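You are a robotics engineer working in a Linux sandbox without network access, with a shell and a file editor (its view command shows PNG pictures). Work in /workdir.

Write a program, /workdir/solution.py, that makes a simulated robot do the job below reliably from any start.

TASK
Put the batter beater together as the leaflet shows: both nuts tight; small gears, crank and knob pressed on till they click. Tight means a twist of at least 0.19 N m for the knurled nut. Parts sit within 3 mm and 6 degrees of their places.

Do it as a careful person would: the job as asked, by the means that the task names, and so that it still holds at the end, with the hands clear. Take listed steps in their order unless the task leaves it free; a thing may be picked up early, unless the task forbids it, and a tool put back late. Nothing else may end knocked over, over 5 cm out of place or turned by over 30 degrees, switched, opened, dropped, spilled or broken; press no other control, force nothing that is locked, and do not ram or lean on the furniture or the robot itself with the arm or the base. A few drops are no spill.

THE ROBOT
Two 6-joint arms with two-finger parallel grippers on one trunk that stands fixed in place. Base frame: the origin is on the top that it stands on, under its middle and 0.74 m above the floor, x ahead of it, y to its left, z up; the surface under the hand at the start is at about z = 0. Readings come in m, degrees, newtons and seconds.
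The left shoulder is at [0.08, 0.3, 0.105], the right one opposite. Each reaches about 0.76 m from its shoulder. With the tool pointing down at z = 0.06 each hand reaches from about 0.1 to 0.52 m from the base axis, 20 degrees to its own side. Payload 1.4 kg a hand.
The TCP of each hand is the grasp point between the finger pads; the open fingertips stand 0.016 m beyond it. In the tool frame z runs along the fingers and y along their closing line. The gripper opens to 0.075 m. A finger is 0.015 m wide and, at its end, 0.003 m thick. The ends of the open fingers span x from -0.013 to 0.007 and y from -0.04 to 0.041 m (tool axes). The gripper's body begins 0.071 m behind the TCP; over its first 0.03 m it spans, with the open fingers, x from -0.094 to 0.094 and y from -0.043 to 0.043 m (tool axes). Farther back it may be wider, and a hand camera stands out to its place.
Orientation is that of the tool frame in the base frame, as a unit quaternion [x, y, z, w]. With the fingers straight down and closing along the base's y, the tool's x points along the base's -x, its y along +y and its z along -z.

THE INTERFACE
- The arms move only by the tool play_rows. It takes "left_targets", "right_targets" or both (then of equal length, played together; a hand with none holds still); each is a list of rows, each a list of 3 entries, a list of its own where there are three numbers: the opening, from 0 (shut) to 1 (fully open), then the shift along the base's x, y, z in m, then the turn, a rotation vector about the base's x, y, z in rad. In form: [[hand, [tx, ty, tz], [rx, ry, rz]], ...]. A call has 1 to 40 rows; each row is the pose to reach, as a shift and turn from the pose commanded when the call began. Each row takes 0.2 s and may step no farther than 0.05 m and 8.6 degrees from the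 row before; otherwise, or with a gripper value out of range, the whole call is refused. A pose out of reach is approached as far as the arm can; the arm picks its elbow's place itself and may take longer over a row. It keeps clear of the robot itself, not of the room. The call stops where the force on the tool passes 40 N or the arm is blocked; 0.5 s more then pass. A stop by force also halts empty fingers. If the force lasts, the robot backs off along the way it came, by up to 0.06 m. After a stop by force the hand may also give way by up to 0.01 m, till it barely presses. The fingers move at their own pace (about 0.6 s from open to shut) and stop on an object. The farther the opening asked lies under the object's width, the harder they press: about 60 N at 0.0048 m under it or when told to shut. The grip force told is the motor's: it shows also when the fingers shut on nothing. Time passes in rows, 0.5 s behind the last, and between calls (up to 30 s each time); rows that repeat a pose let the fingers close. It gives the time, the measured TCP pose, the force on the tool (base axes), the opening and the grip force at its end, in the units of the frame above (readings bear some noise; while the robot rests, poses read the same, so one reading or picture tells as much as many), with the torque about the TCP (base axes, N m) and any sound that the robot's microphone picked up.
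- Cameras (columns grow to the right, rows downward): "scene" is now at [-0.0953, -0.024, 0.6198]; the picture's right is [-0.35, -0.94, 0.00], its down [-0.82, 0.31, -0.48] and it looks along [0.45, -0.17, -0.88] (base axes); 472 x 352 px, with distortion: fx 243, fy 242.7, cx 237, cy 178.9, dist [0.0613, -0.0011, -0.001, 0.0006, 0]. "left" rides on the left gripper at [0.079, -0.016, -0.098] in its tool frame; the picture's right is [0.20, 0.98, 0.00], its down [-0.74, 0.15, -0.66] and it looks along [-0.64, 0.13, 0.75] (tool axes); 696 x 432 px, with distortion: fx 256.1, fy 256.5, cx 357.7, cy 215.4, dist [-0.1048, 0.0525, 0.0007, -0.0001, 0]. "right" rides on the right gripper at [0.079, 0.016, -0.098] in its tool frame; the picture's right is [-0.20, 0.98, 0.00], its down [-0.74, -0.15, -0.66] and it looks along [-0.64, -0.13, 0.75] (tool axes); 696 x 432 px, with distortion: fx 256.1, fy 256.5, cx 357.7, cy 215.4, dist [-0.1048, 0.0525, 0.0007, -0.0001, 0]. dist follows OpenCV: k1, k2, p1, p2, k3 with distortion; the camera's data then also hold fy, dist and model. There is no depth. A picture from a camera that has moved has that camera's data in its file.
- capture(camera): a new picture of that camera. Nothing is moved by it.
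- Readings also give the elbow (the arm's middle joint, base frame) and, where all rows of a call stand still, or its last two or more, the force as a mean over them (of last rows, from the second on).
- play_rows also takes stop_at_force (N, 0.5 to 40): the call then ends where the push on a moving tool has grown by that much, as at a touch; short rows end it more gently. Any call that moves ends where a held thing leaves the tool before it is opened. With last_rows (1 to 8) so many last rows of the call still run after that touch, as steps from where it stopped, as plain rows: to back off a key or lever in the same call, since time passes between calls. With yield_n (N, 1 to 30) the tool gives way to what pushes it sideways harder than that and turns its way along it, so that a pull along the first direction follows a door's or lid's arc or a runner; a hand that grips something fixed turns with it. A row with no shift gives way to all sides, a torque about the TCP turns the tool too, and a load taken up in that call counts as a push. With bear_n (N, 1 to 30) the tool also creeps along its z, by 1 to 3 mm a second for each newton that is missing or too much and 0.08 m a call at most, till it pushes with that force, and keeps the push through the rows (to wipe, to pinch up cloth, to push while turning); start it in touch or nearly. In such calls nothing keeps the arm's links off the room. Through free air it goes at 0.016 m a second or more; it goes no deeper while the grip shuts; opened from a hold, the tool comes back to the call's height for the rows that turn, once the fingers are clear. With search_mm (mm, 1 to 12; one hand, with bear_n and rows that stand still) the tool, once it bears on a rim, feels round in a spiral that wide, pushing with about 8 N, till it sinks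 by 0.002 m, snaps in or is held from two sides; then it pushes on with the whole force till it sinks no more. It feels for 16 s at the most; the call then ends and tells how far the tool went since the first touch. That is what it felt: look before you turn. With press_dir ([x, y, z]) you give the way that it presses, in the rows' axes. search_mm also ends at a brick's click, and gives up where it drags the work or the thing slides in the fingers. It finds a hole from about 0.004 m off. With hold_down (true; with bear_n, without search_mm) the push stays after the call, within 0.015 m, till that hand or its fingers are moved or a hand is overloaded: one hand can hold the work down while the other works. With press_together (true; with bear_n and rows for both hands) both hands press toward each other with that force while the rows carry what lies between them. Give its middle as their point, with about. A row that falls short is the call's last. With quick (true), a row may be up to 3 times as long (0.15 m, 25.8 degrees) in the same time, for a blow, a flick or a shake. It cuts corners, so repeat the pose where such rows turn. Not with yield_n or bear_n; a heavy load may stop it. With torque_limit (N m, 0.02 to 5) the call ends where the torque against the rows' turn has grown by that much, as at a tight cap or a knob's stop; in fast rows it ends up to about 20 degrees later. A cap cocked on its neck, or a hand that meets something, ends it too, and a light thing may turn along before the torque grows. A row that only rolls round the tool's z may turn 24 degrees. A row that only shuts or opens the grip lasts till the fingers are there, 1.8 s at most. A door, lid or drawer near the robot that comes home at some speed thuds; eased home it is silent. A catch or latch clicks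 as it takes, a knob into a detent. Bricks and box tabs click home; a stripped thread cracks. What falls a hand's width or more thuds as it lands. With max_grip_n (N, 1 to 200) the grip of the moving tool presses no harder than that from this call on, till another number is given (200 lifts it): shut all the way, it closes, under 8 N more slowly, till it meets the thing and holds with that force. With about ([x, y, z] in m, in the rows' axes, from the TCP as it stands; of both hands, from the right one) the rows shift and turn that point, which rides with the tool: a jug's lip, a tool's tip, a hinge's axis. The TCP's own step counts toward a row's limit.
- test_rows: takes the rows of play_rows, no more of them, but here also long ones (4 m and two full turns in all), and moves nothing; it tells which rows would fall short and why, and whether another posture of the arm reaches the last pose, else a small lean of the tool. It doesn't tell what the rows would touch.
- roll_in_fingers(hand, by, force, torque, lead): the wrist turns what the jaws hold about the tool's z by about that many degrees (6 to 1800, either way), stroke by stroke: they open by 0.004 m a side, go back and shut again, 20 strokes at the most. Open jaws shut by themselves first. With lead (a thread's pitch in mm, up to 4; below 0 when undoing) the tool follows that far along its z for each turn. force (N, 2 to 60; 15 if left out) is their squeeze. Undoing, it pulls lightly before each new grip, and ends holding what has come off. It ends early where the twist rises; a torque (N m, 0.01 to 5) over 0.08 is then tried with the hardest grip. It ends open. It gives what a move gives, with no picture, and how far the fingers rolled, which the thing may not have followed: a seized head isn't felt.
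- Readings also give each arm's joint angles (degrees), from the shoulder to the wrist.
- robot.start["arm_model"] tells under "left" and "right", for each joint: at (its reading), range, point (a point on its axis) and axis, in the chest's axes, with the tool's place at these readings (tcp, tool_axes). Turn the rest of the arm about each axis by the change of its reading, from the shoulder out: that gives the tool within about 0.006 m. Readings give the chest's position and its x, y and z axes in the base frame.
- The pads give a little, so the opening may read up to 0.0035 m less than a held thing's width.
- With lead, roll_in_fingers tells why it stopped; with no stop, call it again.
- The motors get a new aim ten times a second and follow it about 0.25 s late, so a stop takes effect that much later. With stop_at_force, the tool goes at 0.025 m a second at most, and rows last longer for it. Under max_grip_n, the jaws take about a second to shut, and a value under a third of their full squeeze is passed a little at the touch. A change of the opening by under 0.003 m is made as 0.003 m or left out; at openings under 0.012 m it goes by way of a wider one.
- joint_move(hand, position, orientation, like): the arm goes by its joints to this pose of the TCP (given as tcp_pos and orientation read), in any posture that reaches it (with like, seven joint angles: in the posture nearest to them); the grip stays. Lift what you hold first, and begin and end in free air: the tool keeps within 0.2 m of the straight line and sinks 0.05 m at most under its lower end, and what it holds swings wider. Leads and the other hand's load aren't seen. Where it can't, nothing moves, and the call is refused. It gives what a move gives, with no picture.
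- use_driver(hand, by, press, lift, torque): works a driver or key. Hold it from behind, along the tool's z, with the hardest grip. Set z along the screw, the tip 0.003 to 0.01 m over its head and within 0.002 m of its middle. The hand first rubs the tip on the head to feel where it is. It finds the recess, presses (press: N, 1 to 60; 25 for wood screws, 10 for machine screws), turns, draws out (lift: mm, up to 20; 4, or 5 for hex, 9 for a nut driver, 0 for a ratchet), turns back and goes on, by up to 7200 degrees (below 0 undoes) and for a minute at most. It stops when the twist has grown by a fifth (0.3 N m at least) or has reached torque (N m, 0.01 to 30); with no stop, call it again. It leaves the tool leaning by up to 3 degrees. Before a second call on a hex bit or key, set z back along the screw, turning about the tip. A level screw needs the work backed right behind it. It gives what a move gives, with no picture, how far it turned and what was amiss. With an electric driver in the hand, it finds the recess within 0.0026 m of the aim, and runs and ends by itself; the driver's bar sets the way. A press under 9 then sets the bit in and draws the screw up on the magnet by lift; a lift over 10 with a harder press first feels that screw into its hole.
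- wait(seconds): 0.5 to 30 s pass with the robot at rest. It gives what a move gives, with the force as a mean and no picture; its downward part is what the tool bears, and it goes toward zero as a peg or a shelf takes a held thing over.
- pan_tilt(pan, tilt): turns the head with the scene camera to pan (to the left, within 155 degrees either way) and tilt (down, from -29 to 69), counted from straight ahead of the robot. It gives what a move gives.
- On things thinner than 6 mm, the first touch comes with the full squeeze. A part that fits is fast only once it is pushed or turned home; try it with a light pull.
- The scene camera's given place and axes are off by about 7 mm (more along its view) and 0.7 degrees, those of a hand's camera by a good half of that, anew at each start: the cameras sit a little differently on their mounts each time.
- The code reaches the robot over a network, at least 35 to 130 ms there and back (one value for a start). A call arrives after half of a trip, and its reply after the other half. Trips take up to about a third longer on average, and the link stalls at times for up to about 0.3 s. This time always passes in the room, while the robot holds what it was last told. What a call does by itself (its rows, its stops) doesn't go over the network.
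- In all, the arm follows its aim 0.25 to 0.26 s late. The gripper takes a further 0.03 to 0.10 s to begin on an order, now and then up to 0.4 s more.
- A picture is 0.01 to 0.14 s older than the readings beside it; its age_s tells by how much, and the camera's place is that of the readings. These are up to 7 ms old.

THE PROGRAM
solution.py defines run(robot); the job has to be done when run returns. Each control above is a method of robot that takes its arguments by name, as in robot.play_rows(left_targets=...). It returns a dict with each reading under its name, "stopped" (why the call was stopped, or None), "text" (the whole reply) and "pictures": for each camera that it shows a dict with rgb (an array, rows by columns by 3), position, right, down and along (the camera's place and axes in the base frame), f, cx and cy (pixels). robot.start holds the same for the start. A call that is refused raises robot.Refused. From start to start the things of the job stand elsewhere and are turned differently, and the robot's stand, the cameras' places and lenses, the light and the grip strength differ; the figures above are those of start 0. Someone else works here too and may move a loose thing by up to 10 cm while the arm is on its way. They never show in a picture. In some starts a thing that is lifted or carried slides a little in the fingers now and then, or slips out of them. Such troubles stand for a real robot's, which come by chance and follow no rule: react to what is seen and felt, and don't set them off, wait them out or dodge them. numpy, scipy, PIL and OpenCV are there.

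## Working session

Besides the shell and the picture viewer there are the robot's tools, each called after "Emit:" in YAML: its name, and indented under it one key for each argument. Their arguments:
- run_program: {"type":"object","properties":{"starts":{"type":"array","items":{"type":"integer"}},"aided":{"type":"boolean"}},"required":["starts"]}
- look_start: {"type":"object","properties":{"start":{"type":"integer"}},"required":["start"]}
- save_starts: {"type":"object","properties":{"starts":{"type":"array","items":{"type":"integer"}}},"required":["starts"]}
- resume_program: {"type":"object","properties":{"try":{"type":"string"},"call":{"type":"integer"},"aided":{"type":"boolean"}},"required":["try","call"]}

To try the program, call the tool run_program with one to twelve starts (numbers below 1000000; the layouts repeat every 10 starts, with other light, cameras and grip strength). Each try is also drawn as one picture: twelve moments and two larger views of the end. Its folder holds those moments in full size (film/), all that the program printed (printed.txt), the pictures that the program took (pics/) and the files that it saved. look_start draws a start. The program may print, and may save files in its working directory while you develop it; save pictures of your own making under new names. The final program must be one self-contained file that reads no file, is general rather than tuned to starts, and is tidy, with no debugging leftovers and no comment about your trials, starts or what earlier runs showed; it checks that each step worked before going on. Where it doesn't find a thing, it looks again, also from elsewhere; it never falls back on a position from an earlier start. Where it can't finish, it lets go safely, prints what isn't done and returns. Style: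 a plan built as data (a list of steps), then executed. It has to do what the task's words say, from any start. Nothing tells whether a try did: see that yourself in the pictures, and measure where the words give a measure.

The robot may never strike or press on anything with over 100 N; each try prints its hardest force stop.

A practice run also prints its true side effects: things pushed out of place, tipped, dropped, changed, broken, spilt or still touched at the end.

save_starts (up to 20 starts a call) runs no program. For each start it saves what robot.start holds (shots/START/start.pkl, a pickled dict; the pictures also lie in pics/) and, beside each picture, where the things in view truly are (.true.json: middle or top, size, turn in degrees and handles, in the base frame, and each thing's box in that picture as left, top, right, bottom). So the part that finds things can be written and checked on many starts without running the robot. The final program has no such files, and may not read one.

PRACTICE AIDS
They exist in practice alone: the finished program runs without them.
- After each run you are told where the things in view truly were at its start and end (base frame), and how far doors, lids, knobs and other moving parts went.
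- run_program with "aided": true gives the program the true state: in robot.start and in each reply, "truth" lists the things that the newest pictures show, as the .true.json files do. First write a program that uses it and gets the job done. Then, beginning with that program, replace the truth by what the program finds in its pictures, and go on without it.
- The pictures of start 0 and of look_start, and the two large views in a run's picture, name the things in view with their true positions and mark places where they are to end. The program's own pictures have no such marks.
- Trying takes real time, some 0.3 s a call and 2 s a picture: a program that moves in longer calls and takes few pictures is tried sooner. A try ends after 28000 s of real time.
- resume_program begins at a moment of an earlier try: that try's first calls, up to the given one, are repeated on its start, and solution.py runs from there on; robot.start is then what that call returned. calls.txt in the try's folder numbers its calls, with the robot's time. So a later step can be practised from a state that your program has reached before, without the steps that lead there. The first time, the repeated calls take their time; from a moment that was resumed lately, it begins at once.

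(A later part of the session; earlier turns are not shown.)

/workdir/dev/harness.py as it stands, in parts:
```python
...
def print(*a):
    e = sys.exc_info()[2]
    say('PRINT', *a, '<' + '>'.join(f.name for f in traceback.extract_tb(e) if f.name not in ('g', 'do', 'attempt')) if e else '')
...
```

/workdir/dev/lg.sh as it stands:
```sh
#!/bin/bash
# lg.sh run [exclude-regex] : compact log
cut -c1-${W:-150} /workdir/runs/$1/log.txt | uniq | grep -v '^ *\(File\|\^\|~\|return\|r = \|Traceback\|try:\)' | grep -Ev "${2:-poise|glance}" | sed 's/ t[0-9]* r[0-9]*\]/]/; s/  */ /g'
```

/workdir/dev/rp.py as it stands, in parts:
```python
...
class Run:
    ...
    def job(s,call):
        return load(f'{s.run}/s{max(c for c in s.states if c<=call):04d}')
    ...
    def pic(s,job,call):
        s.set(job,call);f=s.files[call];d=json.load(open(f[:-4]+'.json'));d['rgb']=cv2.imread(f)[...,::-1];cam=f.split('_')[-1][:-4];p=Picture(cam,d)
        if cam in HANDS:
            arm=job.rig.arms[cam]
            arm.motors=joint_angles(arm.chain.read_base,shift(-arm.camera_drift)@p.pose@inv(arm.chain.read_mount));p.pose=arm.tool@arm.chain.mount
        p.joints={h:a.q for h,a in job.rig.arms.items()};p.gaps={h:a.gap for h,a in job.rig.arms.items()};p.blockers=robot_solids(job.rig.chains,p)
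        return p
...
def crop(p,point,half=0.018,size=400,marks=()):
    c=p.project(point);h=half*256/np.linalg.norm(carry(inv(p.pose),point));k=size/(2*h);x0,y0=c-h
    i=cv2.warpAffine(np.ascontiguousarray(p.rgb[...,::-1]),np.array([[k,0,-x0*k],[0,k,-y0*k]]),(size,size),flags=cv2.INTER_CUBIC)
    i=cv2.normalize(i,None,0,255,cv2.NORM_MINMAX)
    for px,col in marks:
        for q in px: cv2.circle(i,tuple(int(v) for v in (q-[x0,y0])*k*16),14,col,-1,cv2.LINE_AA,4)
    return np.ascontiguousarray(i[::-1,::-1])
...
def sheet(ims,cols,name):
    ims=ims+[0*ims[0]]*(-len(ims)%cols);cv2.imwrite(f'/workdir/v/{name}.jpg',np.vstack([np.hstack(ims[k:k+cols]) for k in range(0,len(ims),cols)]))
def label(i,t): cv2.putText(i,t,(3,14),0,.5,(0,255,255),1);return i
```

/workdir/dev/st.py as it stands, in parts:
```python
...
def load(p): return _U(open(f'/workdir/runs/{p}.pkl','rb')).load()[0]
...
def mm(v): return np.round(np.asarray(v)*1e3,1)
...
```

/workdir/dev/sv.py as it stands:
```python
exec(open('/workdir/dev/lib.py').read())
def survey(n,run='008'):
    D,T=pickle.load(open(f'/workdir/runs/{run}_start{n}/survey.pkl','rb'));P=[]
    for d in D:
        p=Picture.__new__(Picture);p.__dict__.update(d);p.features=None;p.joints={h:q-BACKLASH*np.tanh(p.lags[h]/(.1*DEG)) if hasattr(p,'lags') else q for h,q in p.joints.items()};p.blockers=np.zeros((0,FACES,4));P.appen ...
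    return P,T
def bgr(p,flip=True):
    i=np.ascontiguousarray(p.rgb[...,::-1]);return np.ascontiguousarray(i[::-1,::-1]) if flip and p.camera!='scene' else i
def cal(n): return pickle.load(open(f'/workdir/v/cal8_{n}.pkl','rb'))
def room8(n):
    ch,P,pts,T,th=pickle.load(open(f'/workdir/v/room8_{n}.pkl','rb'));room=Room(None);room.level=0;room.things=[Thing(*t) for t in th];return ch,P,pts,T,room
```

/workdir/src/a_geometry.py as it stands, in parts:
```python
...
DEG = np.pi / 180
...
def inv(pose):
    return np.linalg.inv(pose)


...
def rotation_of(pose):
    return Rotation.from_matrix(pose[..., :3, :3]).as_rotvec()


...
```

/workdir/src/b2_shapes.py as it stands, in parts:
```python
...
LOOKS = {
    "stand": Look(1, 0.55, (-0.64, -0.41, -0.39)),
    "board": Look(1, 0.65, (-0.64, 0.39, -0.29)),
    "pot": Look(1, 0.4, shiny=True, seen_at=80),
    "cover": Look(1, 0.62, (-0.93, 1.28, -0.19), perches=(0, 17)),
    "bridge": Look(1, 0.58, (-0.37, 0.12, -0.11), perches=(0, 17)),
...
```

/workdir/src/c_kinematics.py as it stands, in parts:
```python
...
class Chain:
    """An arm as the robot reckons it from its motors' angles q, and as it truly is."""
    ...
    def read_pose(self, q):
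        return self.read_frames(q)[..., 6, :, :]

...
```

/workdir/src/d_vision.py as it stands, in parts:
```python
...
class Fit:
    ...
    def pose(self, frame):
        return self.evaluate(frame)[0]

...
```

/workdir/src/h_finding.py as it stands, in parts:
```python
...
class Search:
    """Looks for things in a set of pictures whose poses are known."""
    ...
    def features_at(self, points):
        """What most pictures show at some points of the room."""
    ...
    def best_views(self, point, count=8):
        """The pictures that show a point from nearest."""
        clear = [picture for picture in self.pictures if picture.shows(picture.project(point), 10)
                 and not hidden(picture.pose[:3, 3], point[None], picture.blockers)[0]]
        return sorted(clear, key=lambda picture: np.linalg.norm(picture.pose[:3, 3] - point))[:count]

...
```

```bash
cd /workdir; cat > dev/svcheck.py <<'EOF'
from st import *
import json,os
N={'beater stand':'stand','beating pot':'pot','gear bridge':'bridge','drive gear':'drive gear','gear cover':'cover','wire beater':'beater','spacer sleeve':'sleeve','crank arm':'crank','crank knob':'knob','small gear':'small gear','knurled nut':'nut'}
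def truth(n):
    T={}
    for f in glob.glob(f'/workdir/shots/{n%10}/pics/*.true.json'):
        d=json.load(open(f));d=d if isinstance(d,list) else d['things']
        for t in d:
            if t['name'] in N:T[t['name'],tuple(t['centre'])]=t
    return list(T.values())
def check(room,n):
    out=[]
    for t in truth(n):
        d=[np.linalg.norm((x.middle-t['centre'])[:2]) for x in room.things if x.kind==N[t['name']]]
        if min(d,default=9)>.035:out.append(f"MISS {t['name']} {t['centre']}")
    for x in room.things:
        d=[np.linalg.norm((x.middle-t['centre'])[:2]) for t in truth(n) if x.kind==N[t['name']]]
        if x.kind!='board' and min(d,default=9)>.035:out.append(f"FALSE {x.kind} {mm(x.middle)}")
    return out
if __name__=='__main__':
  for r in sorted(glob.glob(f'/workdir/runs/{sys.argv[1]}_start*')):
    s=sorted(glob.glob(r+'/s[0-9]*.pkl'))
    if s: n=int(r.split('start')[1]);print(n,check(load(s[0][14:-4]).room,n))
EOF
dev/py dev/svcheck.py 024; cat dev/sv2.py; dev/py - <<'EOF'
from svcheck import *
for n in range(10): print(n,[(t['name'].split()[-1],*mm(t['centre'][:2]).astype(int).tolist()) for t in truth(n) if t['centre'][0]>.5 or t['centre'][0]<.16])
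EOF
```

```text
10 []
11 []
12 []
13 []
14 ['MISS small gear [0.17, -0.32, 0.009]', 'FALSE small gear [660.7 371.3  16.9]']
15 []
16 ['FALSE small gear [ 167.1 -406.3    9.1]']
17 []
18 []
19 []
# offline replay of a run's survey: sv2.py run_startN [kinds to debug]
exec(open('/workdir/dev/det1.py').read().split("if __name__")[0])
def run_pictures(run,upto=60):
    R=pickle.load(open(f'/workdir/runs/{run}/rec.pkl','rb'));P=[];ch={h:Chain(h) for h in HANDS};drift={}
    caps=[int(l.split()[0]) for l in open(f'/workdir/runs/{run}/calls.txt') if 'capture' in l]
    files=sorted(f for f in glob.glob(f'/workdir/runs/{run}/pics/*.png') if '/000_' not in f)
    for c,f in zip(caps,files):
        if c>upto:break
        d=json.load(open(f[:-4]+'.json'));d['rgb']=cv2.imread(f)[...,::-1];cam=f.split('_')[-1][:-4];p=Picture(cam,d)
        for h in HANDS:
            r=[r for r in R if r[0]<=c and r[1]==h][-1];lag=r[4][-1]-r[6]
            p.joints[h]=r[6]-BACKLASH*np.tanh(lag/(.2*DEG))-SAG*STIFFNESS*lag;p.gaps[h]=r[7]
        if cam in HANDS:p.pose=ch[cam].tool(p.joints[cam])@ch[cam].mount
        P.append(p)
        if sum(q.camera=='scene' for q in P)==3:break
    return ch,P
_ex=Search.examine;LOGS=[]
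def examine(self,kind,poses):
    m,p=_ex(self,kind,poses);LOGS.append((kind,round(m,2),(carry(p,SHAPES[kind].middle)*1e3).round().tolist(),round(heading(p[:3,0])/DEG),round(p[2,2],2)));return m,p
Search.examine=examine
if __name__=='__main__':
    ch,P=run_pictures(sys.argv[1]);room=Room(None);room.level=0
    C=Calibration(ch,P);C.by_landmarks();Search(room,P).find(['stand']);C.level_by(room.first('stand'))
    for kinds in (LARGE,SMALL,SMALL):
        if any(map(room.lacks,kinds)):
            Search(room,P).find(kinds);C.by_things(room.things)
    print('lacks',[k for k in LOOKS if room.lacks(k)])
    for l in LOGS:
        if l[0] in sys.argv[2:] or (len(sys.argv)==2 and l[1]>.5):print(l)
    for p in P:p.slopes=p.grain=p.features=None
    pickle.dump((ch,P,[(t.kind,t.pose) for t in room.things]),open('/tmp/sv2.pkl','wb'))
0 [('cover', 508, 105), ('knob', 503, -505), ('nut', 545, -412)]
1 [('cover', 508, 155), ('gear', 154, -32)]
2 [('cover', 508, 105), ('gear', 538, -465), ('nut', 157, -315)]
3 [('gear', 575, -344), ('cover', 508, 205), ('beater', 149, -119), ('sleeve', 122, -256)]
4 [('cover', 508, 355), ('beater', 592, -194), ('sleeve', 129, -20), ('gear', 502, -118), ('nut', 79, -35)]
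5 [('beater', 621, -355), ('arm', 503, -52), ('gear', 509, -177)]
6 [('sleeve', 521, -155)]
7 [('gear', 145, 42), ('cover', 508, 355), ('arm', 139, 127), ('nut', 123, -117)]
8 [('gear', 150, 33), ('cover', 508, 455), ('nut', 615, -79)]
9 [('gear', 146, 117), ('cover', 508, 355), ('beater', 99, 45), ('arm', 143, -112), ('knob', 503, -126)]
```

```bash
cd /workdir; dev/py - <<'EOF'
from svcheck import *
for n in (4,6):print(n,[(t['name'],t['centre']) for t in truth(n) if 'small' in t['name']])
EOF
time dev/py dev/sv2.py 024_start14 'small gear' | cut -c1-200
```

```text
4 [('small gear', [0.17, -0.32, 0.009]), ('small gear', [0.502, -0.118, 0.017])]
6 [('small gear', [0.38, -0.275, 0.017])]
lacks []
('small gear', np.float64(1.11), [503.0, -100.0, 17.0], 2, np.float64(1.0))
('small gear', np.float64(0.53), [486.0, 44.0, 5.0], 70, np.float64(-0.07))
('small gear', np.float64(0.49), [73.0, -35.0, 15.0], 6, np.float64(-0.99))
('small gear', np.float64(0.6), [309.0, -179.0, 16.0], 124, np.float64(0.07))
('small gear', np.float64(0.5), [180.0, -318.0, 9.0], 0, np.float64(1.0))
('small gear', np.float64(0.5), [180.0, -318.0, 9.0], -1, np.float64(1.0))
('small gear', np.float64(0.56), [661.0, 371.0, 16.0], 50, np.float64(-0.25))
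('small gear', np.float64(0.37), [526.0, -128.0, 10.0], -85, np.float64(-0.57))
('small gear', np.float64(0.22), [374.0, -211.0, 21.0], -6, np.float64(-0.9))
('small gear', np.float64(0.26), [245.0, -12.0, 19.0], -172, np.float64(-0.44))
real	1m25.835s
user	1m25.581s
sys	0m0.652s
```

```bash
cd /workdir; sed -n 85,254p src/d_vision.py; cat dev/det1.py | head -30
```

```text
def packed(image):
    """An image in sixty-fourths, which takes half the memory."""
    return np.int16(np.clip(64 * image, -32000, 32000).round())


def sample(image, pixels):
    """Bilinear values of a plain or packed image at an array of pixels."""
    flat = pixels.reshape(-1, 2).astype(np.float32)
    grid = np.vstack([flat, np.zeros((-len(flat) % 1024, 2), np.float32)]).reshape(-1, 1024, 2)
    values = cv2.remap(image, grid, None, cv2.INTER_LINEAR) if len(flat) else image[:0]
    values = np.float32(values) / 64 if image.dtype == np.int16 else values
    return values.reshape((-1,) + image.shape[2:])[:len(flat)].reshape(pixels.shape[:-1] + image.shape[2:])


class Fit:
    """Finds the poses of cameras and things that best explain the edges in some pictures.

    A frame is a list of factors: fixed poses, and small motions that are linear in the unknowns.
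    The unknowns are scaled so that each is expected within about one of zero.
    """

    SPACING = 0.01

    def __init__(self):
        self.x = np.zeros(0)
        self.views, self.things = [], []
        self.information = None

    def loose(self, spread, joint=None):
        """A factor that moves by the six spreads (or the columns of a matrix) given, or about a joint's axis."""
        basis = np.asarray(spread, float)
        if joint is not None:
            basis = np.eye(6)[:, [3 + JOINT_AXES[joint]]] * basis
        elif basis.ndim == 1:
            basis = np.diag(basis)[:, basis > 0]
        index = len(self.x) + np.arange(basis.shape[1])
        self.x = np.r_[self.x, np.zeros(len(index))]
        return basis, index

    def motion(self, factor):
        basis, index = factor
        return basis @ self.x[index]

    def evaluate(self, frame):
        """A frame's pose, and its twist in the base frame for each unknown."""
        pose, twists = np.eye(4), np.zeros((6, len(self.x)))
        for factor in frame:
            if isinstance(factor, tuple):
                motion = self.motion(factor)
                pose = pose @ shift(motion[:3])
                twists[:, factor[1]] += adjoint(pose) @ factor[0]
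                pose = pose @ turn(motion[3:])
            else:
                pose = pose @ factor
        return pose, twists

    def pose(self, frame):
        return self.evaluate(frame)[0]

    def view(self, picture, frame):
        """Adds a picture with its camera's frame."""
        self.views.append((picture, frame))

    def thing(self, shape, frame, trust=1.0, only=None):
        """Adds a thing, seen by all pictures or only by some, and returns its number."""
        self.things.append((shape, frame, trust, only))
        return len(self.things) - 1

    def attention(self, points):
        """How much edges at these points of the room count."""
        return 1.0

    def trace(self, wanted):
        """For each picture and wanted thing: the visible edge points and how the unknowns move them."""
        placed = [self.evaluate(frame) for _, frame, _, _ in self.things]
        for picture, frame in self.views:
            camera, camera_twists = self.evaluate(frame)
            picture.pose, eye, back = camera, camera[:3, 3], inv(camera)
            present = [k for k, thing in enumerate(self.things) if thing[3] is None or picture in thing[3]]
            bulky = [k for k in present if isinstance(self.things[k][0], Shape)]
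            sight = {k: carry(placed[k][0], self.things[k][0].middle) - eye for k in bulky}
            width = {k: np.arcsin(min(1, self.things[k][0].radius / np.linalg.norm(sight[k]))) for k in bulky}
            for number in (k for k in wanted if k in present):
                (shape, _, trust, _), (pose, twists) = self.things[number], placed[number]
                if number in bulky and angle_between(sight[number], camera[:3, 2]) > 65 * DEG + width[number]:
                    continue
                rows = shape.edges(carry(inv(pose), eye), self.SPACING)
                points = carry(pose, rows[:, :3])
                keep = picture.shows(picture.pixels(carry(back, points)))
                if number in bulky:
                    solids = [moved_solids(self.things[k][0].solids, placed[k][0]) for k in bulky
                              if angle_between(sight[k], sight[number]) < width[k] + width[number]]
                    keep[keep] = ~hidden(eye, points[keep], np.concatenate([picture.blockers] + solids))
                if keep.sum() < 3:
                    continue
                rows, points = rows[keep], points[keep]
                pixels = picture.pixels(carry(back, points))
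                lens = (picture.pixels(carry(back, points + 1e-5 * np.eye(3)[:, None])) - pixels).transpose(1, 2, 0) / 1e-5
                along = np.einsum("nij,nj->ni", lens, rows[:, 3:6] @ pose[:3, :3].T)
                density = np.linalg.norm(along, axis=1) / np.linalg.norm(lens[:, 0], axis=1)
                yield dict(picture=picture, thing=number, pixels=pixels, rows=rows,
                           normals=unit(along) @ [[0, 1], [-1, 0]],
                           weights=trust * rows[:, 6] * np.minimum(density, 1) * self.attention(points),
                           lens=np.concatenate([lens, np.cross(points[:, None], lens)], axis=2),
                           twists=twists - camera_twists)

    def seek(self, numbers, index, rng, tries=1500, width=1.3):
        """Moves some unknowns to where these things' outlines agree best with the pictures; tells how well."""
        traces = list(self.trace(numbers))
        total = sum(len(trace["pixels"]) for trace in traces)
        parts = []
        for trace in traces:
            some = slice(None, None, 1 + total // 500)
            parts.append((trace, some, trace["lens"][some] @ trace["twists"][:, index]))
        if not parts:
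            return 0.0
        mass = sum(trace["weights"][some].sum() for trace, some, _ in parts)
        guesses = np.vstack([np.zeros(len(index)), width * rng.standard_normal((tries, len(index))) - self.x[index]])
        for scatter in (0.3, 0.15, 0.07, 0.03, 0):
            score = -0.004 * np.sum((guesses + self.x[index]) ** 2, axis=1)
            for trace, some, moves in parts:
                pixels = trace["pixels"][some] + np.tensordot(guesses, moves, (1, 2))
                score += trace["picture"].agreement(pixels, trace["normals"][some]) @ trace["weights"][some] / mass
            best = guesses[np.argsort(-score)[:tries // 75]]
            guesses = np.vstack([best, best.repeat(14, axis=0) + scatter * rng.standard_normal((14 * len(best), len(index)))])
        self.x[index] += best[0]
        return score.max()

    def refine(self, numbers=None, reaches=(3, 1.5), extra=None):
        """Draws the outlines onto the nearest edges; extra gives further information and its pull."""
        numbers = range(len(self.things)) if numbers is None else numbers
        for reach in reaches:
            prior, pull = np.eye(len(self.x)), -self.x
            if extra:
                more = extra(self)
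                prior, pull = prior + more[0], pull + more[1]
            groups = []
            for trace in self.trace(numbers):
                used = np.flatnonzero(np.abs(trace["twists"]).sum(axis=0) > 1e-12)
                moves = np.einsum("ni,nij->nj", trace["normals"], trace["lens"])
                groups.append((used, trace["twists"][:, used], moves, trace["weights"],
                               *trace["picture"].crossings(trace["pixels"], trace["normals"], reach + 1)))
            step = np.zeros(len(self.x))
            for blur in np.geomspace(0.7 * reach, max(0.55, 0.3 * reach), 5):
                information, gradient = prior.copy(), pull.copy()
                for used, twists, moves, weights, places, strengths in groups:
                    likely = strengths * np.exp(-0.5 * ((places - (moves @ (twists @ step[used]))[:, None]) / blur) ** 2)
                    likely *= (weights / (likely.sum(axis=1) + 0.15) / (blur ** 2 + 0.5))[:, None]
                    information[np.ix_(used, used)] += twists.T @ (moves.T * likely.sum(axis=1)) @ moves @ twists
                    gradient[used] += twists.T @ (moves.T @ (likely * places).sum(axis=1))
                step = np.linalg.solve(information, gradient)
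            self.x += step
            self.information = information

    def support(self, number):
        """How well a thing's outline is borne out (0 to 1), and how much of it is in sight."""
        total = mass = 0.0
        for trace in self.trace([number]):
            places, strengths = trace["picture"].crossings(trace["pixels"], trace["normals"], 1.5)
            total += (strengths * np.exp(-0.5 * (places / 0.9) ** 2)).max(axis=1) @ trace["weights"]
            mass += trace["weights"].sum()
        return total / max(mass, 1e-9), mass

    def doubt(self, frame, other, point):
        """Covariance of where a point of one frame lies against another frame."""
        (pose, twists), (_, others) = self.evaluate(frame), self.evaluate(other)
        twists = twists - others
        moves = twists[:3] + np.cross(twists[3:].T, carry(pose, point)).T
        return moves @ np.linalg.solve(self.information, moves.T)
exec(open('/workdir/dev/sv.py').read())
def gauge2d(room,T):
    A=[];B=[]
    for th in room.things:
        c=[np.array(t['centre']) for t in T if NAMES.get(t['name'])==th.kind]
        if c:
            c=min(c,key=lambda c:np.linalg.norm(c-th.middle))
            if np.linalg.norm(c-th.middle)<.04 and abs(th.pose[2,2])>.999:A.append(th.middle[:2]);B.append(c[:2])
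    A=np.array(A)@[1,1j];B=np.array(B)@[1,1j];r=np.sum((A-A.mean())*np.conj(B-B.mean()));r/=abs(r);t=A.mean()-r*B.mean()
    return shift(t.real,t.imag,0)@turns(2,np.angle(r)),np.abs(A-r*B-t)
def report(room,T,log):
    G,res=gauge2d(room,T)
    TT=[(NAMES.get(t['name'],t['name'].split()[-1]),carry(G,t['centre']),t) for t in T];good=[];bad=[];rej=[]
    for m,th in sorted(log,key=lambda e:-e[0]):
        c=th.middle;near=min(TT,key=lambda t:np.linalg.norm((t[1]-c)[:2]));d=np.linalg.norm((near[1]-c)[:2]);ok=near[0]==th.kind and d<.006
        tl=np.arccos(min(1,th.pose[2,2]))/DEG;ok=ok and abs(tl-near[2]['tilt'])<7
        if th in room.things:(good if ok else bad).append(f"{th.kind[:3]} {m:.2f}"+('' if ok else f" ({near[0]} d{d*1e3:.0f} t{tl:.0f}/{near[2].get('tilt')})"))
        elif not ok:rej.append(f"{th.kind[:3]}@{near[0][:3] if d<.03 else '-'} {m:.2f}")
    print(f' res {res.mean()*1e3:.1f}/{res.max()*1e3:.1f} ok',len(good),good[-3:],'BAD',bad,'lacks',[k for k in LOOKS if room.lacks(k)],'rej',rej[:3],flush=True)
if __name__=='__main__':
  for n in map(int,sys.argv[1:]):
    P,T=survey(n);ch={h:Chain(h) for h in HANDS};t0=time.time();log=[]
    room=Room(None);room.level=0
    C=Calibration(ch,P);C.by_landmarks()
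    S=Search(room,P);S.find(['stand']);log+=S.log;C.level_by(room.first('stand'))
    for kinds in (LARGE,SMALL,SMALL):
        if any(map(room.lacks,kinds)):
            S=Search(room,P);S.find(kinds);log+=S.log;C.by_things(room.things)
    print(n,f'{time.time()-t0:.0f}s',end='');report(room,T,log)
    pts=C.landmarks.points([p.pose for p in P])
```

```bash
cd /workdir; cat > /tmp/t.py <<'EOF'
from rp import *
r=Run('024_start14');job=r.job(58);P=[r.pic(job,c) for c in sorted(r.files) if c<=58]
S=Search(job.room,[p for p in P if p.camera!='scene']);pt=np.array([.18,-.318,.009]);ims=[]
for p in S.best_views(pt):ims.append(label(crop(p,pt,.03,250),f'{p.camera} {np.linalg.norm(p.pose[:3,3]-pt):.2f}'))
sheet(ims,4,'a');print(S.features_at(pt[None]),LOOKS['small gear'].colour)
EOF
dev/py /tmp/t.py
```

```text
[[-0.3   0.1  -0.13  0.91]] [ 0.    0.12 -0.12]
```

View /workdir/v/a.jpg

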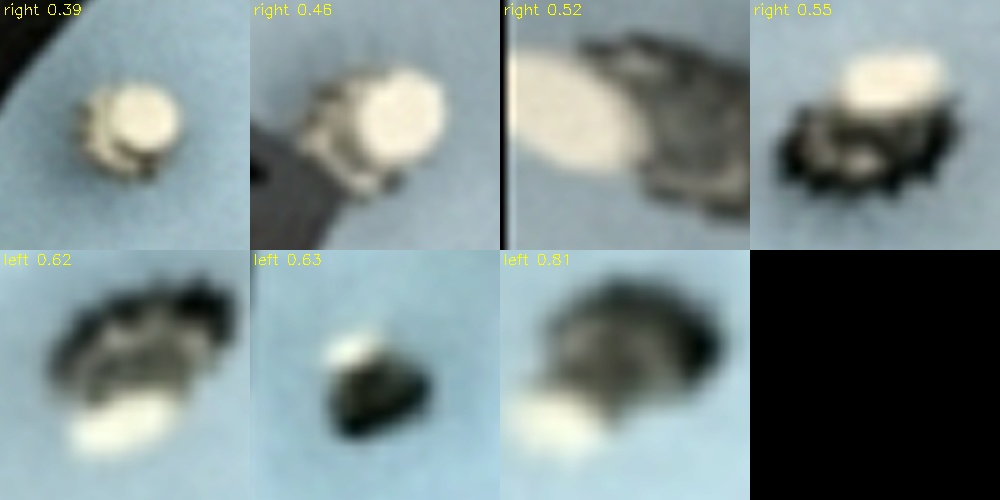

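```bash
cd /workdir; cat dev/f.sh; C=210 dev/f.sh 024_start15 130 420 'TEXT (play_rows|pan_tilt) *$' | head -90
```

```text
#!/bin/bash
# f.sh run from to [exclude]
echo == $1; W=500 /workdir/dev/lg.sh $1 "${4:-LOOK|poise}" | sed 's/ cams .*|/ |/; s/ M \[.*//; s/small gear/sg/g; s/push \[ *-0. -0./push [/; s/() moved//; s/; the commanded pose is now the measured one//; s/TEXT play_rows//' | awk -v a=$2 -v b=$3 '{n=substr($1,2)+0} n>=a && n<=b' | cut -c1-${C:-150}
== 024_start15
[130] glance beater 1.20 moved [ 0.1 -0.6 0.7] [ 0.2 0.2 -0. ] | sta0.93 pot1.08
[130] CHECK first beater True [ 0.1 -0.6 0.7] [ 0.2 0.2 -0. ] stand[216, -121, 82]y-1.0t0 beater[183, -120, 77]y-168.0t0
[130] SAVED first beater
[130] STEP second beater
[130] TAKE beater right p140 w42.0 c5.8 at [ 625.2 -361. 14.9] up -0.22
[136] glance beater 0.80 moved [ 0.5 1.3 -0. ] [ 0. -0. -0.2] | 
[140] poise 3x miss 1.4 -> 0.7 h [6.2] bias [ 0.08 -0.17 -0.29 0.1 -0.02 0.01]
[142] dip 2x left 1.0 dq [-0.12 0.68 -0.22 0.19 -0.01 -0. ]
[143] NOT HELD gap 37.1
[145] PRINT second beater: the beater is not where it was <fetch>take
[145] LOOK FOR ['beater'] ([array([ 0.63, -0.36, 0.01])],)
[199] LOOKED 54 calls; lacks [] [('beater', [625.1, -361.0, 16.3], np.float64(-0.23))]
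[199] STEP second beater
[199] TAKE beater right p140 w42.0 c6.4 at [ 625.1 -361. 16.3] up -0.23
[203] glance beater 0.73 moved [ 0.2 1.5 -0.1] [ 0. -0. 0.5] | 
[205] poise 1x miss 4.3 -> 1.0 h [12.2] bias [ 0.02 -0.01 -0.2 0.09 -0.03 -0.1 ]
[206] dip 1x left 0.6 dq [ 0.22 1.3 -0.04 -0.05 -0.01 -0.12]
[207] NOT HELD gap 37.1
[209] PRINT second beater: the beater is not where it was <fetch>take
[209] LOOK FOR ['beater'] ([array([ 0.63, -0.36, 0.02])],)
[263] LOOKED 54 calls; lacks [] [('beater', [624.2, -360.8, 16.4], np.float64(-0.22))]
[263] STEP second beater
[263] TAKE beater right p140 w42.0 c7.0 at [ 624.2 -360.8 16.4] up -0.22
[267] glance beater 0.71 moved [ 1.6 1.4 -0.1] [-0. 0.1 -0.2] | 
[269] poise 1x miss 2.2 -> 0.2 h [8.9] bias [ 0. -0.03 -0.16 0.06 -0.14 -0.19]
[272] dip 3x left -0.8 dq [ 0.03 1.23 -0.3 0.16 -0.19 -0.12]
[273] NOT HELD gap 36.8
[275] PRINT second beater: the beater is not where it was <fetch>take
[275] LOOK FOR ['beater'] ([array([ 0.63, -0.36, 0.02])],)
[330] LOOKED 55 calls; lacks [] [('beater', [556.5, -178.8, 12.5], np.float64(-0.1))]
[330] STEP second beater
[330] TAKE beater right p-80 w11.7 c5.2 at [ 556.5 -178.8 12.5] up -0.10
[334] glance beater 0.86 moved [-3. 2.8 0.1] [ 0. 0. -7.4] | 
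[336] poise 1x miss 0.5 -> 1.1 h [12.5] bias [ 0.02 0.22 -0.09 -0.17 0.05 -0.15]
[339] dip 3x left 12.4 dq [ 0.14 0.37 -0.81 0.89 0.23 0.1 ]
[340] NOT HELD gap 0.0
[342] PRINT second beater: the beater is not where it was <fetch>take
[342] LOOK FOR ['beater'] ([array([ 0.55, -0.18, 0.01])],)
[406] LOOKED 64 calls; lacks ['beater'] []
[406] LOOK FOR ['beater'] ([array([ 0.55, -0.18, 0.01])],)
```

```bash
cd /workdir; C=200 dev/f.sh 024_start16 857 1130 | head -120
```

```text
== 024_start16
[860] glance crank 1.49 moved [0.6 0.8 0.1] [-0. -0. -0.1] | 
[866] dip 3x left 1.7 dq [0.04 0.79 0.09 0. 0.01 0. ]
[867] took gap 5.6 N 54.0 off [-0.1 0. 1.7] [ 0.2 -0. 0.1]
[869] glance crank 1.29 moved [-1.2 -0.3 0.4] [0.3 3.1 0.7] | 
[875] glance crank 1.16 moved [ 0.5 0.2 -1.3] [-0.3 -0.6 -0.3] | sta0.28 pot1.03 bea0.13 bea0.00 bri0.66 sma0.04 sma0.00 dri1.05 sle0.80 sle0.00 cov0.99 nut0.69 nut0.48
[880] glance crank 1.30 moved [ 0.2 0.1 -0.4] [ 0.1 -2. -0.2] | sta0.29 pot0.99 bea0.09 bea0.00 bri0.76 sma0.18 sma0.00 dri1.10 sle0.86 sle0.00 cov0.97 nut0.67 nut0.47
[885] glance crank 1.24 moved [-0.1 -0. 0.1] [ 0. -0.2 -0. ] | sta0.33 pot1.00 bea0.10 bea0.00 bri0.73 sma0.13 sma0.00 dri1.01 sle0.88 sle0.00 cov1.01 nut0.67 nut0.53
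[888] dip 1x left 1.9 dq [-0.12 1.95 0. 0.21 -0.01 -0.1 ]
[888] height 3.1 of 9.2 [-0.6 0.6 3.1] [ 0.4 -0.8 -0.1]
[889] push [ -6.]  [ 0.2 0.5 -0.7] F [-0.3, 0.4, 4.4]
[890] push [ -11.]  [-0.1 1.4 -0.8] F [-1.0, -0.6, 10.3]
[891] push [ -16.]  [-1.3 0.2 -0.9] F [1.3, 1.3, 13.1]
[892] push [ -21.]  [-0. 3.4 -8.8] F [2.1, -0.7, 16.1]
[893] push [ -26.]  [-4.1 2.8 -6.4] F [0.6, -1.4, 23.1]
[894] push [ -30.]  [-0.9 2.1 -1.2] F [0.7, -1.3, 27.4]
[895]  stops so far: 2, the hardest at 40 N / stopped in row 4 (left hand): the force on the tool passed its limit at 40 N (the readings are from after the stop)
[895] PRINT crank: the left arm was stopped: stopped in row 4 (left hand): the force on the tool passed its limit at 40 N (the readings are from after the stop) <fasten>press>push>play>play
[896]  stops so far: 2, the hardest at 40 N
[896] push [ -2.]  [-2.9 6.2 -4.8] F [0.1, -2.2, 0.8]
[898] STEP crank
[900] glance crank 0.86 moved [ 0.3 -0.1 2. ] [-0.5 -2.4 1. ] | sta0.59 pot0.96 bea0.28 bea0.47 bri0.85 sma0.10 sma0.17 dri0.67 sle0.76 sle0.54 cov1.02 nut0.65 nut0.65
[900] CHECK crank True [ 0.3 -0.1 2. ] [-0.5 -2.4 1. ] arm[295, -56, 171]y16.0t0
[900] TAKE crank right p20 w14.0 c1.4 at [267.9 -39.4 174.1] up 1.00
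[906] glance crank 0.81 moved [-2.9 -1.3 0.1] [-0.2 0.1 4.2] | sta0.16 pot0.99 bea0.00 bea0.00 bri0.00 sma0.00 sma0.00 dri0.00 sle0.00 sle0.00 cov1.00 nut0.67 nut0.00
[913] dip 3x left 9.4 dq [ 0.16 1.49 -1.59 1.06 0.13 -0. ]
[914] NOT HELD gap 0.0
[916] PRINT crank: the crank is not where it was <retake>take
[916] STEP crank
[918] glance crank 0.95 moved [-0.6 -0.1 3. ] [-0.4 -0.5 0. ] | sta0.09 pot0.98 bea0.00 bea0.00 bri0.00 sma0.00 sma0.00 dri0.61 sle0.00 sle0.00 cov0.85 nut0.61 nut0.00
[918] CHECK crank False [-0.6 -0.1 3. ] [-0.4 -0.5 0. ] arm[293, -52, 171]y24.0t0
[918] TAKE crank right p20 w21.4 c1.5 at [267.9 -41.8 174.6] up 1.00
[922] glance crank 0.91 moved [-2.3 -1.2 0.1] [0.1 0. 4.4] | sta0.15 pot1.34 bea0.00 bea0.00 bri0.00 sma0.00 sma0.00 dri0.61 sle0.00 sle0.00 cov0.97 nut0.65 nut0.00
[927] dip 1x left 0.6 dq [ 0.13 1.54 0.1 -0.09 0.09 0. ]
[928] took gap 19.6 N 54.2 off [-2.3 0. 0.6] [ 0.1 -0.4 -0.3]
[933] glance crank 0.53 moved [0.2 0.7 0.5] [-0.5 -0.6 0.3] | sta0.52 pot1.10 bea0.44 bea0.42 bri0.77 sma0.00 sma0.00 dri0.50 sle0.00 sle0.51 cov1.04 nut0.41 nut0.77
[933] glance crank 0.83 moved [-2.1 0.1 5.7] [ -0.2 -13.6 -5.2] | sta0.52 pot1.13 bea0.44 bea0.43 bri0.77 sma0.00 sma0.00 dri0.55 sle0.00 sle0.50 cov1.04 nut0.43 nut0.76
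[933] glance crank 0.79 moved [-2. -0. 5.8] [-13.6 -8.1 -6.6] | sta0.53 pot1.14 bea0.44 bea0.43 bri0.77 sma0.00 sma0.00 dri0.59 sle0.00 sle0.49 cov1.06 nut0.48 nut0.74
[934] push [ -6.]  [ 1.6 -2.3 0.6] F [0.3, 3.1, 3.1]
[935] push [ -11.]  [ 0.5 -0.7 0.6] F [0.5, 2.8, 6.9]
[936] push [ -16.]  [-0.7 -0.5 0.1] F [0.0, 3.8, 10.8]
[937] push [ -21.]  [-0.8 0.4 -0. ] F [-1.4, 4.3, 13.7]
[938] push [ -26.]  [-0.6 0.7 -0.7] F [-1.3, 4.8, 17.2]
[939]  heard: snap / stops so far: 2, the hardest at 40 N
[939] push [ -30.]  [-1.9 0.3 -2.9] F [0.0, 5.2, 21.5]
[939] height -1.3 of 9.2 [-0.3 0.9 -1.4] [ 1.4 -19.9 9.7]
[940]  stops so far: 2, the hardest at 40 N
[940] push [ -2.]  [ 2.5 -0.3 1.6] F [-0.4, 1.5, 0.0]
[944] glance crank 0.91 moved [-0.5 -1. 0.9] [-1.2 -0.6 1.4] | sta0.51 pot1.24 bea0.35 bea0.44 bri0.79 sma0.00 sma0.00 dri0.51 sle0.00 sle0.52 cov1.08 nut0.61 nut0.52
[944] CHECK crank True [-0.5 -1. 0.9] [-1.2 -0.6 1.4] arm[290, -47, 170]y37.0t0
[944] SAVED crank
[944] STEP knob
[944] TAKE knob right p-40 w25.4 c2.7 at [ 473.4 -450.6 19. ] up 0.18
[951] glance knob 1.02 moved [-2.8 -0.6 0.2] [ 0.1 -1.8 -1.4] | 
[957] dip 2x left -2.3 dq [ 0.04 1.65 -0.02 0.1 -0.02 0.12]
[958] took gap 24.0 N 53.9 off [-2.3 0.1 -0.9] [ 0.3 -0.3 -0.2]
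[960] glance knob 1.30 moved [-0. 0.3 0.2] [0.7 3.6 0.3] | 
[966] glance knob 1.12 moved [-1.1 0.2 0.5] [-1.4 -3.7 -1.2] | sta0.57 pot1.25 bea0.00 bea0.00 bri0.58 sma0.00 sma0.00 dri0.12 sle0.47 sle0.00 cov0.96 nut0.78 nut0.33 cra0.34
[971] glance knob 1.16 moved [-0.5 -0.3 1.2] [-0.9 1.1 -0.6] | sta0.58 pot0.99 bea0.00 bea0.00 bri0.58 sma0.00 sma0.00 dri0.08 sle0.53 sle0.00 cov0.95 nut0.80 nut0.33 cra0.38
[976] glance knob 1.17 moved [-0.2 -0.2 0.1] [-0.6 0.7 -0.4] | sta0.64 pot0.98 bea0.00 bea0.00 bri0.62 sma0.00 sma0.00 dri0.08 sle0.48 sle0.00 cov0.94 nut0.84 nut0.34 cra0.36
[980] dip 1x left 0.8 dq [ 0.05 2.63 0.18 -0.01 -0. 0.1 ]
[980] height 11.5 of 18.7 [ 0.1 1.1 11.5] [ 1.2 1. -0. ]
[981] push [ -6.]  [ 0.1 -12.7 -20.5] F [1.0, 0.2, 0.9]
[982] push [ -11.]  [ 1. -6.1 -8.8] F [1.7, -0.5, 10.6]
[983] push [ -16.]  [-1.7 0.7 0.5] F [-0.4, -1.0, 13.9]
[984] push [ -21.]  [-0.3 0.8 0.3] F [0.2, -0.2, 19.6]
[985] push [ -26.]  [-1.3 -0. -2.4] F [1.4, -0.1, 23.1]
[986] push [ -30.]  [-0.6 0.4 -1.8] F [-1.5, -0.3, 25.0]
[987] push [ -33.]  [0.3 0.7 0.8] F [0.8, -1.0, 30.7]
[988] push [ -36.]  [0.4 0.2 0.2] F [1.5, -2.8, 32.4]
[989] push [ -39.]  [ 0.3 -2.2 -1.3] F [-2.5, -4.1, 34.5]
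[989] PRINT knob: the knob does not click <fasten>press
[990] push [ -2.]  [ 2.4 -2.6 1.8] F [0.5, -0.3, 0.8]
[992] STEP knob
[994] glance knob 0.35 moved [ 1.5 -1.9 -7.4] [ 0.1 -0.5 -0. ] | sta0.67 pot1.23 bea0.00 bea0.00 bri0.71 sma0.00 sma0.00 dri0.09 sle0.59 sle0.00 cov1.05 nut0.85 nut0.13 cra0.48
[998] glance knob 0.21 moved [-0. -1.6 3. ] [-1.1 0.5 0. ] | sta0.78 pot0.96 bea0.00 bea0.00 bri0.22 sma0.00 sma0.00 dri0.00 sle0.00 sle0.00 cov0.97 nut0.95 nut0.29 cra0.37
[998] glance knob 0.21 moved [ 0. -1.6 -3.6] [-1.1 0.5 0. ] | sta0.78 pot0.96 bea0.00 bea0.00 bri0.22 sma0.00 sma0.00 dri0.00 sle0.00 sle0.00 cov0.97 nut0.95 nut0.29 cra0.36
[998] glance knob 0.25 moved [-0.1 1.1 -0.3] [ 1.5 -0.1 0. ] | sta0.75 pot0.96 bea0.00 bea0.00 bri0.22 sma0.00 sma0.00 dri0.00 sle0.00 sle0.00 cov0.95 nut0.94 nut0.00 cra0.28
[1002] glance knob 0.21 moved [ 1.9 -0.1 2.4] [0.6 0.3 0. ] | sta0.66 pot0.83 bea0.00 bea0.03 bri0.41 sma0.00 sma0.00 dri0.00 sle0.00 sle0.00 cov0.78 nut0.96 nut0.54 cra0.34
[1002] glance knob 0.26 moved [1. 1.7 5.5] [ 2.1 -0.3 -0. ] | sta0.65 pot0.85 bea0.00 bea0.02 bri0.42 sma0.00 sma0.00 dri0.00 sle0.00 sle0.00 cov0.79 nut0.95 nut0.49 cra0.27
[1002] glance knob 0.22 moved [-0.2 1.5 5. ] [ 1.1 -0.2 -0. ] | sta0.64 pot0.86 bea0.00 bea0.02 bri0.41 sma0.00 sma0.00 dri0.00 sle0.00 sle0.00 cov0.80 nut0.96 nut0.49 cra0.26
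[1002] PRINT knob: the knob is not where it was <is_home
```

```bash
cd /workdir; C=200 dev/f.sh 024_start17 755 900 | head -100
```

```text
== 024_start17
[758] glance crank 1.12 moved [0.5 0.6 0. ] [ 0.3 -0.3 -0.4] | 
[764] dip 3x left 6.3 dq [ 0.53 10.97 -4.36 3.26 0.37 -0.76]
[765]  stops so far: 1, the hardest at 40 N / stopped in row 1 (left hand): the force on the tool passed its limit at 40 N (the readings are from after the stop)
[765] PRINT crank: the left arm was stopped: stopped in row 1 (left hand): the force on the tool passed its limit at 40 N (the readings are from after the stop) <fetch>take>set_gap>play>play
[765] STEP crank
[765] TAKE crank left p80 w5.8 c4.0 at [148.5 122.3 8.7] up -0.00
[766]  stops so far: 1, the hardest at 40 N
[769] glance crank 1.20 moved [ 1.1 -2.2 -0. ] [ 0.5 -0.2 -2.3] | 
[773] dip 1x left 0.3 dq [ 0.06 3.36 -0.24 0.28 -0.26 0.13]
[774] took gap 5.4 N 55.4 off [ 0.2 -0. -0.6] [-0.2 0.3 -0.3]
[776] glance crank 1.35 moved [ 1.8 -0.1 0.9] [ 0.4 -0.5 1. ] | 
[782] glance crank 1.46 moved [ 0.4 -0. -1.2] [-1.1 -0.3 -0.3] | sta0.49 pot0.64 bea0.00 bea0.00 bri0.85 sma0.73 sma0.00 dri1.36 sle0.98 sle0.00 cov0.98 nut0.66 nut0.64
[787] glance crank 1.24 moved [ 0.2 -0. 0.2] [-0.7 2.1 -0.4] | sta0.54 pot0.59 bea0.62 bea0.00 bri0.72 sma0.79 sma0.31 dri1.23 sle1.09 sle0.00 cov0.94 nut0.66 nut0.64
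[788] dip 1x left 0.4 dq [ 0.09 3.5 -0.04 -0.27 -0.32 -0.1 ]
[788] height 1.6 of 9.2 [-1.1 -1.4 1.7] [ 3.1 -1. 0.6]
[789] push [ -6.]  [ 0.7 0.1 -0.5] F [0.0, 0.2, 5.9]
[790] push [ -11.]  [ 0.7 2.6 -0.2] F [0.9, 2.4, 9.0]
[791]  heard: snap / stops so far: 1, the hardest at 40 N
[791] push [ -16.]  [ 0.7 3.4 -0.6] F [1.9, 1.4, 14.5]
[791] height 0.4 of 9.2 [ 4.7 -4.3 0.3] [ 2.8 -3.4 1.9]
[792]  stops so far: 1, the hardest at 40 N
[792] push [ -2.]  [-0.8 -4.8 -2.3] F [-1.3, 0.1, 1.8]
[796] glance crank 1.30 moved [-0.1 -0.3 0.8] [-1.8 0.3 -0.4] | sta0.50 pot0.66 bea0.00 bea0.00 bri0.66 sma0.00 sma0.00 dri0.98 sle0.25 sle0.00 cov1.02 nut0.72 nut0.68
[796] CHECK crank True [-0.1 -0.3 0.8] [-1.8 0.3 -0.4] arm[320, 155, 170]y99.0t0
[796] SAVED crank
[796] STEP knob
[796] TAKE knob right p50 w25.4 c2.1 at [ 288. -241.6 16.6] up 0.45
[802] glance knob 1.18 moved [-0.3 0.4 0.1] [ 0.5 0.3 -0.8] | 
[806] dip 1x left -0.7 dq [ 0.15 2.74 0.15 -0.03 -0.03 0.01]
[807] took gap 24.1 N 56.1 off [-0.1 0.1 -2. ] [0.6 0.2 0.3]
[809] glance knob 1.11 moved [ 1.5 -0.2 -1. ] [-0.5 -2.2 0.4] | 
[815] glance knob 1.16 moved [ 0.3 0.3 -0.3] [-0.4 1.4 0.7] | sta0.40 pot0.64 bea0.00 bea0.00 bri0.94 sma0.00 sma0.00 dri0.00 sle0.00 sle0.00 cov1.06 nut0.75 nut0.00 cra1.22
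[819] glance knob 1.16 moved [-0.2 -0. 0.2] [-0.1 0.2 0.1] | sta0.40 pot0.72 bea0.00 bea0.00 bri0.97 sma0.00 sma0.00 dri0.50 sle0.00 sle0.00 cov1.03 nut0.69 nut0.00 cra1.19
[820] dip 1x left 4.3 dq [ 0.02 1.28 0.4 -0.53 0. 0.11]
[820] height 15.0 of 18.7 [ 0.7 -0.6 14.9] [0.2 0.1 0.5]
[821] rub () off [ 0.1 0.1 -1.3]
[821] height 10.4 of 18.7 [ 0.1 -0.3 10.4] [0.1 0. 0.2]
[822] push [ -6.]  [-4.3 -0.3 -8.5] F [-1.1, 0.0, 2.2]
[823] push [ -11.]  [-2.3 1.4 -1.7] F [0.2, 3.2, 8.9]
[824]  stops so far: 2, the hardest at 40 N / stopped in row 4 (right hand): the arm was blocked
[824] PRINT knob: the right arm was stopped: stopped in row 4 (right hand): the arm was blocked <fasten>press>push>play>play
[825]  stops so far: 2, the hardest at 40 N
[825] push [ -2.]  [-1.7 0.6 -0.9] F [2.6, 3.4, 6.2]
[827] STEP knob
[829] glance knob 1.00 moved [ 0.1 -0.5 1.2] [-1.3 1.7 -0. ] | sta0.46 pot0.80 bea0.00 bea0.00 bri1.11 sma0.00 sma0.00 dri0.48 sle0.00 sle0.00 cov1.09 nut0.68 nut0.00 cra1.51
[829] CHECK knob True [ 0.1 -0.5 1.2] [-1.3 1.7 -0. ] knob[313, 185, 188]y-155.0t0
[829] TAKE knob left p30 w25.4 c1.5 at [321.5 172.7 188.8] up 1.00
[835] glance knob 1.02 moved [-0. -0.4 0.7] [0.7 0.2 0. ] | sta0.21 pot0.56 bea0.20 bea0.06 bri0.78 sma0.00 sma0.00 dri0.16 sle0.00 sle0.00 cov0.91 nut0.76 nut0.52 cra1.21
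[839] dip 1x left 0.5 dq [-0.02 1.92 -0.16 0.11 0.13 -0. ]
[840] took gap 24.5 N 56.3 off [-0.7 0. 0.9] [ 0.1 0.1 -0.1]
[844] glance knob 1.14 moved [-1.6 0.1 1.6] [ 1.1 2.5 -0.7] | sta0.39 pot0.99 bea0.60 bea0.23 bri0.99 sma0.00 sma0.00 dri0.51 sle0.31 sle0.11 cov1.01 nut0.70 nut0.53 cra1.58
[845] push [ -6.]  [-0.6 0.7 -0. ] F [1.4, 0.1, 6.1]
[846] push [ -11.]  [-0.4 0.7 0.1] F [0.2, 0.0, 9.1]
[847] push [ -16.]  [ 0. 1. -2.6] F [-0.1, 1.3, 14.0]
[848] push [ -21.]  [-0.1 0.9 -1.1] F [1.7, 1.3, 21.3]
[849] push [ -26.]  [0.1 0.3 0.4] F [0.9, 1.6, 23.9]
[850]  heard: snap / stops so far: 2, the hardest at 40 N
[850] push [ -30.]  [ 0. -0. -0.3] F [1.3, 2.0, 28.1]
[850] height -2.2 of 18.7 [ 3.4 0.6 -2.2] [0.1 0. 1.2]
[851]  stops so far: 2, the hardest at 40 N
[851] push [ -2.]  [-2.4 -2.7 1.6] F [-1.4, 2.2, 1.2]
[855] glance knob 1.12 moved [ 0.5 -0.1 0.3] [ 0.4 -1.7 0. ] | sta0.24 pot1.20 bea0.24 bea0.27 bri0.91 sma0.00 sma0.00 dri0.54 sle0.00 sle0.00 cov1.00 nut0.68 nut0.52 cra1.54
[855] CHECK knob True [ 0.5 -0.1 0.3] [ 0.4 -1.7 0. ] knob[312, 184, 187]y-154.0t0
[855] SAVED knob
```

```bash
cd /workdir; cat > /tmp/t.py <<'EOF'
from rp import *
for n in range(10,20):
    r=Run(f'024_start{n}');seq=[];last=None
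    for l in r.log:
        m=re.match(r'\[(\d+).*TAKE (.*?) (left|right) (p\S+ w\S+)',l)
        if m:take=m[2][:5]+' '+m[4];hand=m[3]
        m=re.match(r'\[(\d+).*push \[ *-0\. +-0\. +(-[\d.]+)\].*moved \[(.*?)\] F \[(.*?)\]',l);b=re.match(r'\[(\d+).*TEXT.*(blocked|passed its limit)',l)
        if (m and float(m[2])<-3) or (b and seq):
            c=int((m or b)[1]);e=[e for e in r.R if e[0]==c][-1];ch=Chain(e[1]);A,M=ch.read_pose(e[4][-1]),ch.read_pose(e[6])
            seq.append((c,-float(m[2]) if m else b[2],float(m[4].split(',')[2]) if m else 0,np.linalg.norm(A[:3,3]-M[:3,3])*1e3,np.linalg.norm(rotation_of(inv(A)@M))/DEG,np.array(m[3].split(),float) if m else np.zeros(3),any('snap' in x for x in r.log if x.startswith(f'[{c} '))))
        elif seq and ('push' in l or 'PRINT' in l):
            s=seq[-1];print(n,s[0],take,'cmd',s[1],'F',s[2],f'off {s[3]:.0f}mm {s[4]:.0f}deg','moved',sum(x[5] for x in seq),'SNAP' if s[6] else '');seq=[]
EOF
dev/py /tmp/t.py
```

```text
10 248 small p10 w14.8 cmd 39.0 F 31.8 off 65mm 1deg moved [ 1.   2.7 -6.3] 
10 272 small p30 w14.8 cmd 21.0 F 17.4 off 71mm 17deg moved [-1.  -0.5 -3. ] SNAP
10 306 small p-20 w14.8 cmd 21.0 F 18.3 off 51mm 13deg moved [ 1.1 -1.9 -4.4] SNAP
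10 834 crank p60 w5.8 cmd 21.0 F 17.1 off 115mm 20deg moved [ 1.4  1.  -5.3] SNAP
10 870 knob p100 w25.4 cmd 16.0 F 12.0 off 57mm 17deg moved [  0.9  -1.7 -17.3] SNAP
12 224 small p10 w14.8 cmd 21.0 F 19.5 off 38mm 8deg moved [ 1. -1. -7.] SNAP
12 270 small p20 w14.8 cmd 21.0 F 18.6 off 59mm 14deg moved [-1.  -0.4 -3.2] SNAP
13 265 small p10 w14.8 cmd 21.0 F 18.7 off 41mm 8deg moved [-1.9  1.5 -4.2] SNAP
13 309 small p10 w14.8 cmd 39.0 F 34.2 off 86mm 14deg moved [-1.6  1.5 -8.1] 
14 375 small p50 w14.8 cmd blocked F 0 off 138mm 29deg moved [-1.4 -1.4 -2.9] 
14 599 small p-40 w14.8 cmd 36.0 F 31.0 off 132mm 33deg moved [ 0.9  4.7 -8.1] SNAP
16 299 small p-20 w14.8 cmd 16.0 F 13.5 off 52mm 10deg moved [ 0.2  1.1 -5.6] SNAP
16 334 small p-20 w14.8 cmd 21.0 F 17.1 off 59mm 13deg moved [-0.4  1.1 -5.3] SNAP
16 895 crank p60 w5.8 cmd passed its limit F 0 off 142mm 40deg moved [ -6.2  10.4 -18.8] 
16 939 crank p20 w21.4 cmd 30.0 F 21.5 off 73mm 20deg moved [-1.9 -2.1 -2.3] SNAP
16 989 knob p-40 w25.4 cmd 39.0 F 34.5 off 140mm 33deg moved [ -1.8 -18.2 -33. ] 
17 225 small p10 w14.8 cmd 21.0 F 18.8 off 33mm 7deg moved [-0.4 -0.8 -5.1] SNAP
17 267 small p30 w14.8 cmd 21.0 F 17.9 off 94mm 20deg moved [-1.4  0.9 -5. ] SNAP
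17 791 crank p80 w5.8 cmd 16.0 F 14.5 off 87mm 27deg moved [ 2.1  6.1 -1.3] SNAP
17 824 knob p50 w25.4 cmd blocked F 0 off 128mm 26deg moved [ -6.6   1.1 -10.2] 
17 850 knob p30 w25.4 cmd 30.0 F 28.1 off 99mm 28deg moved [-1.   3.6 -3.5] SNAP
18 242 small p30 w14.8 cmd 16.0 F 12.5 off 50mm 13deg moved [-0.7  0.7 -7.9] SNAP
18 289 small p50 w14.8 cmd blocked F 0 off 168mm 32deg moved [-12.7  -5.8 -18.5] 
19 365 small p-20 w14.8 cmd 21.0 F 16.8 off 69mm 17deg moved [-0.8 -0.7 -5.1] SNAP
19 592 small p50 w14.8 cmd blocked F 0 off 127mm 25deg moved [ 0.2 -2.4 -6.5] 
19 617 small p10 w14.8 cmd 16.0 F 18.2 off 29mm 8deg moved [-0.7 -0.9 -0.1] SNAP
```

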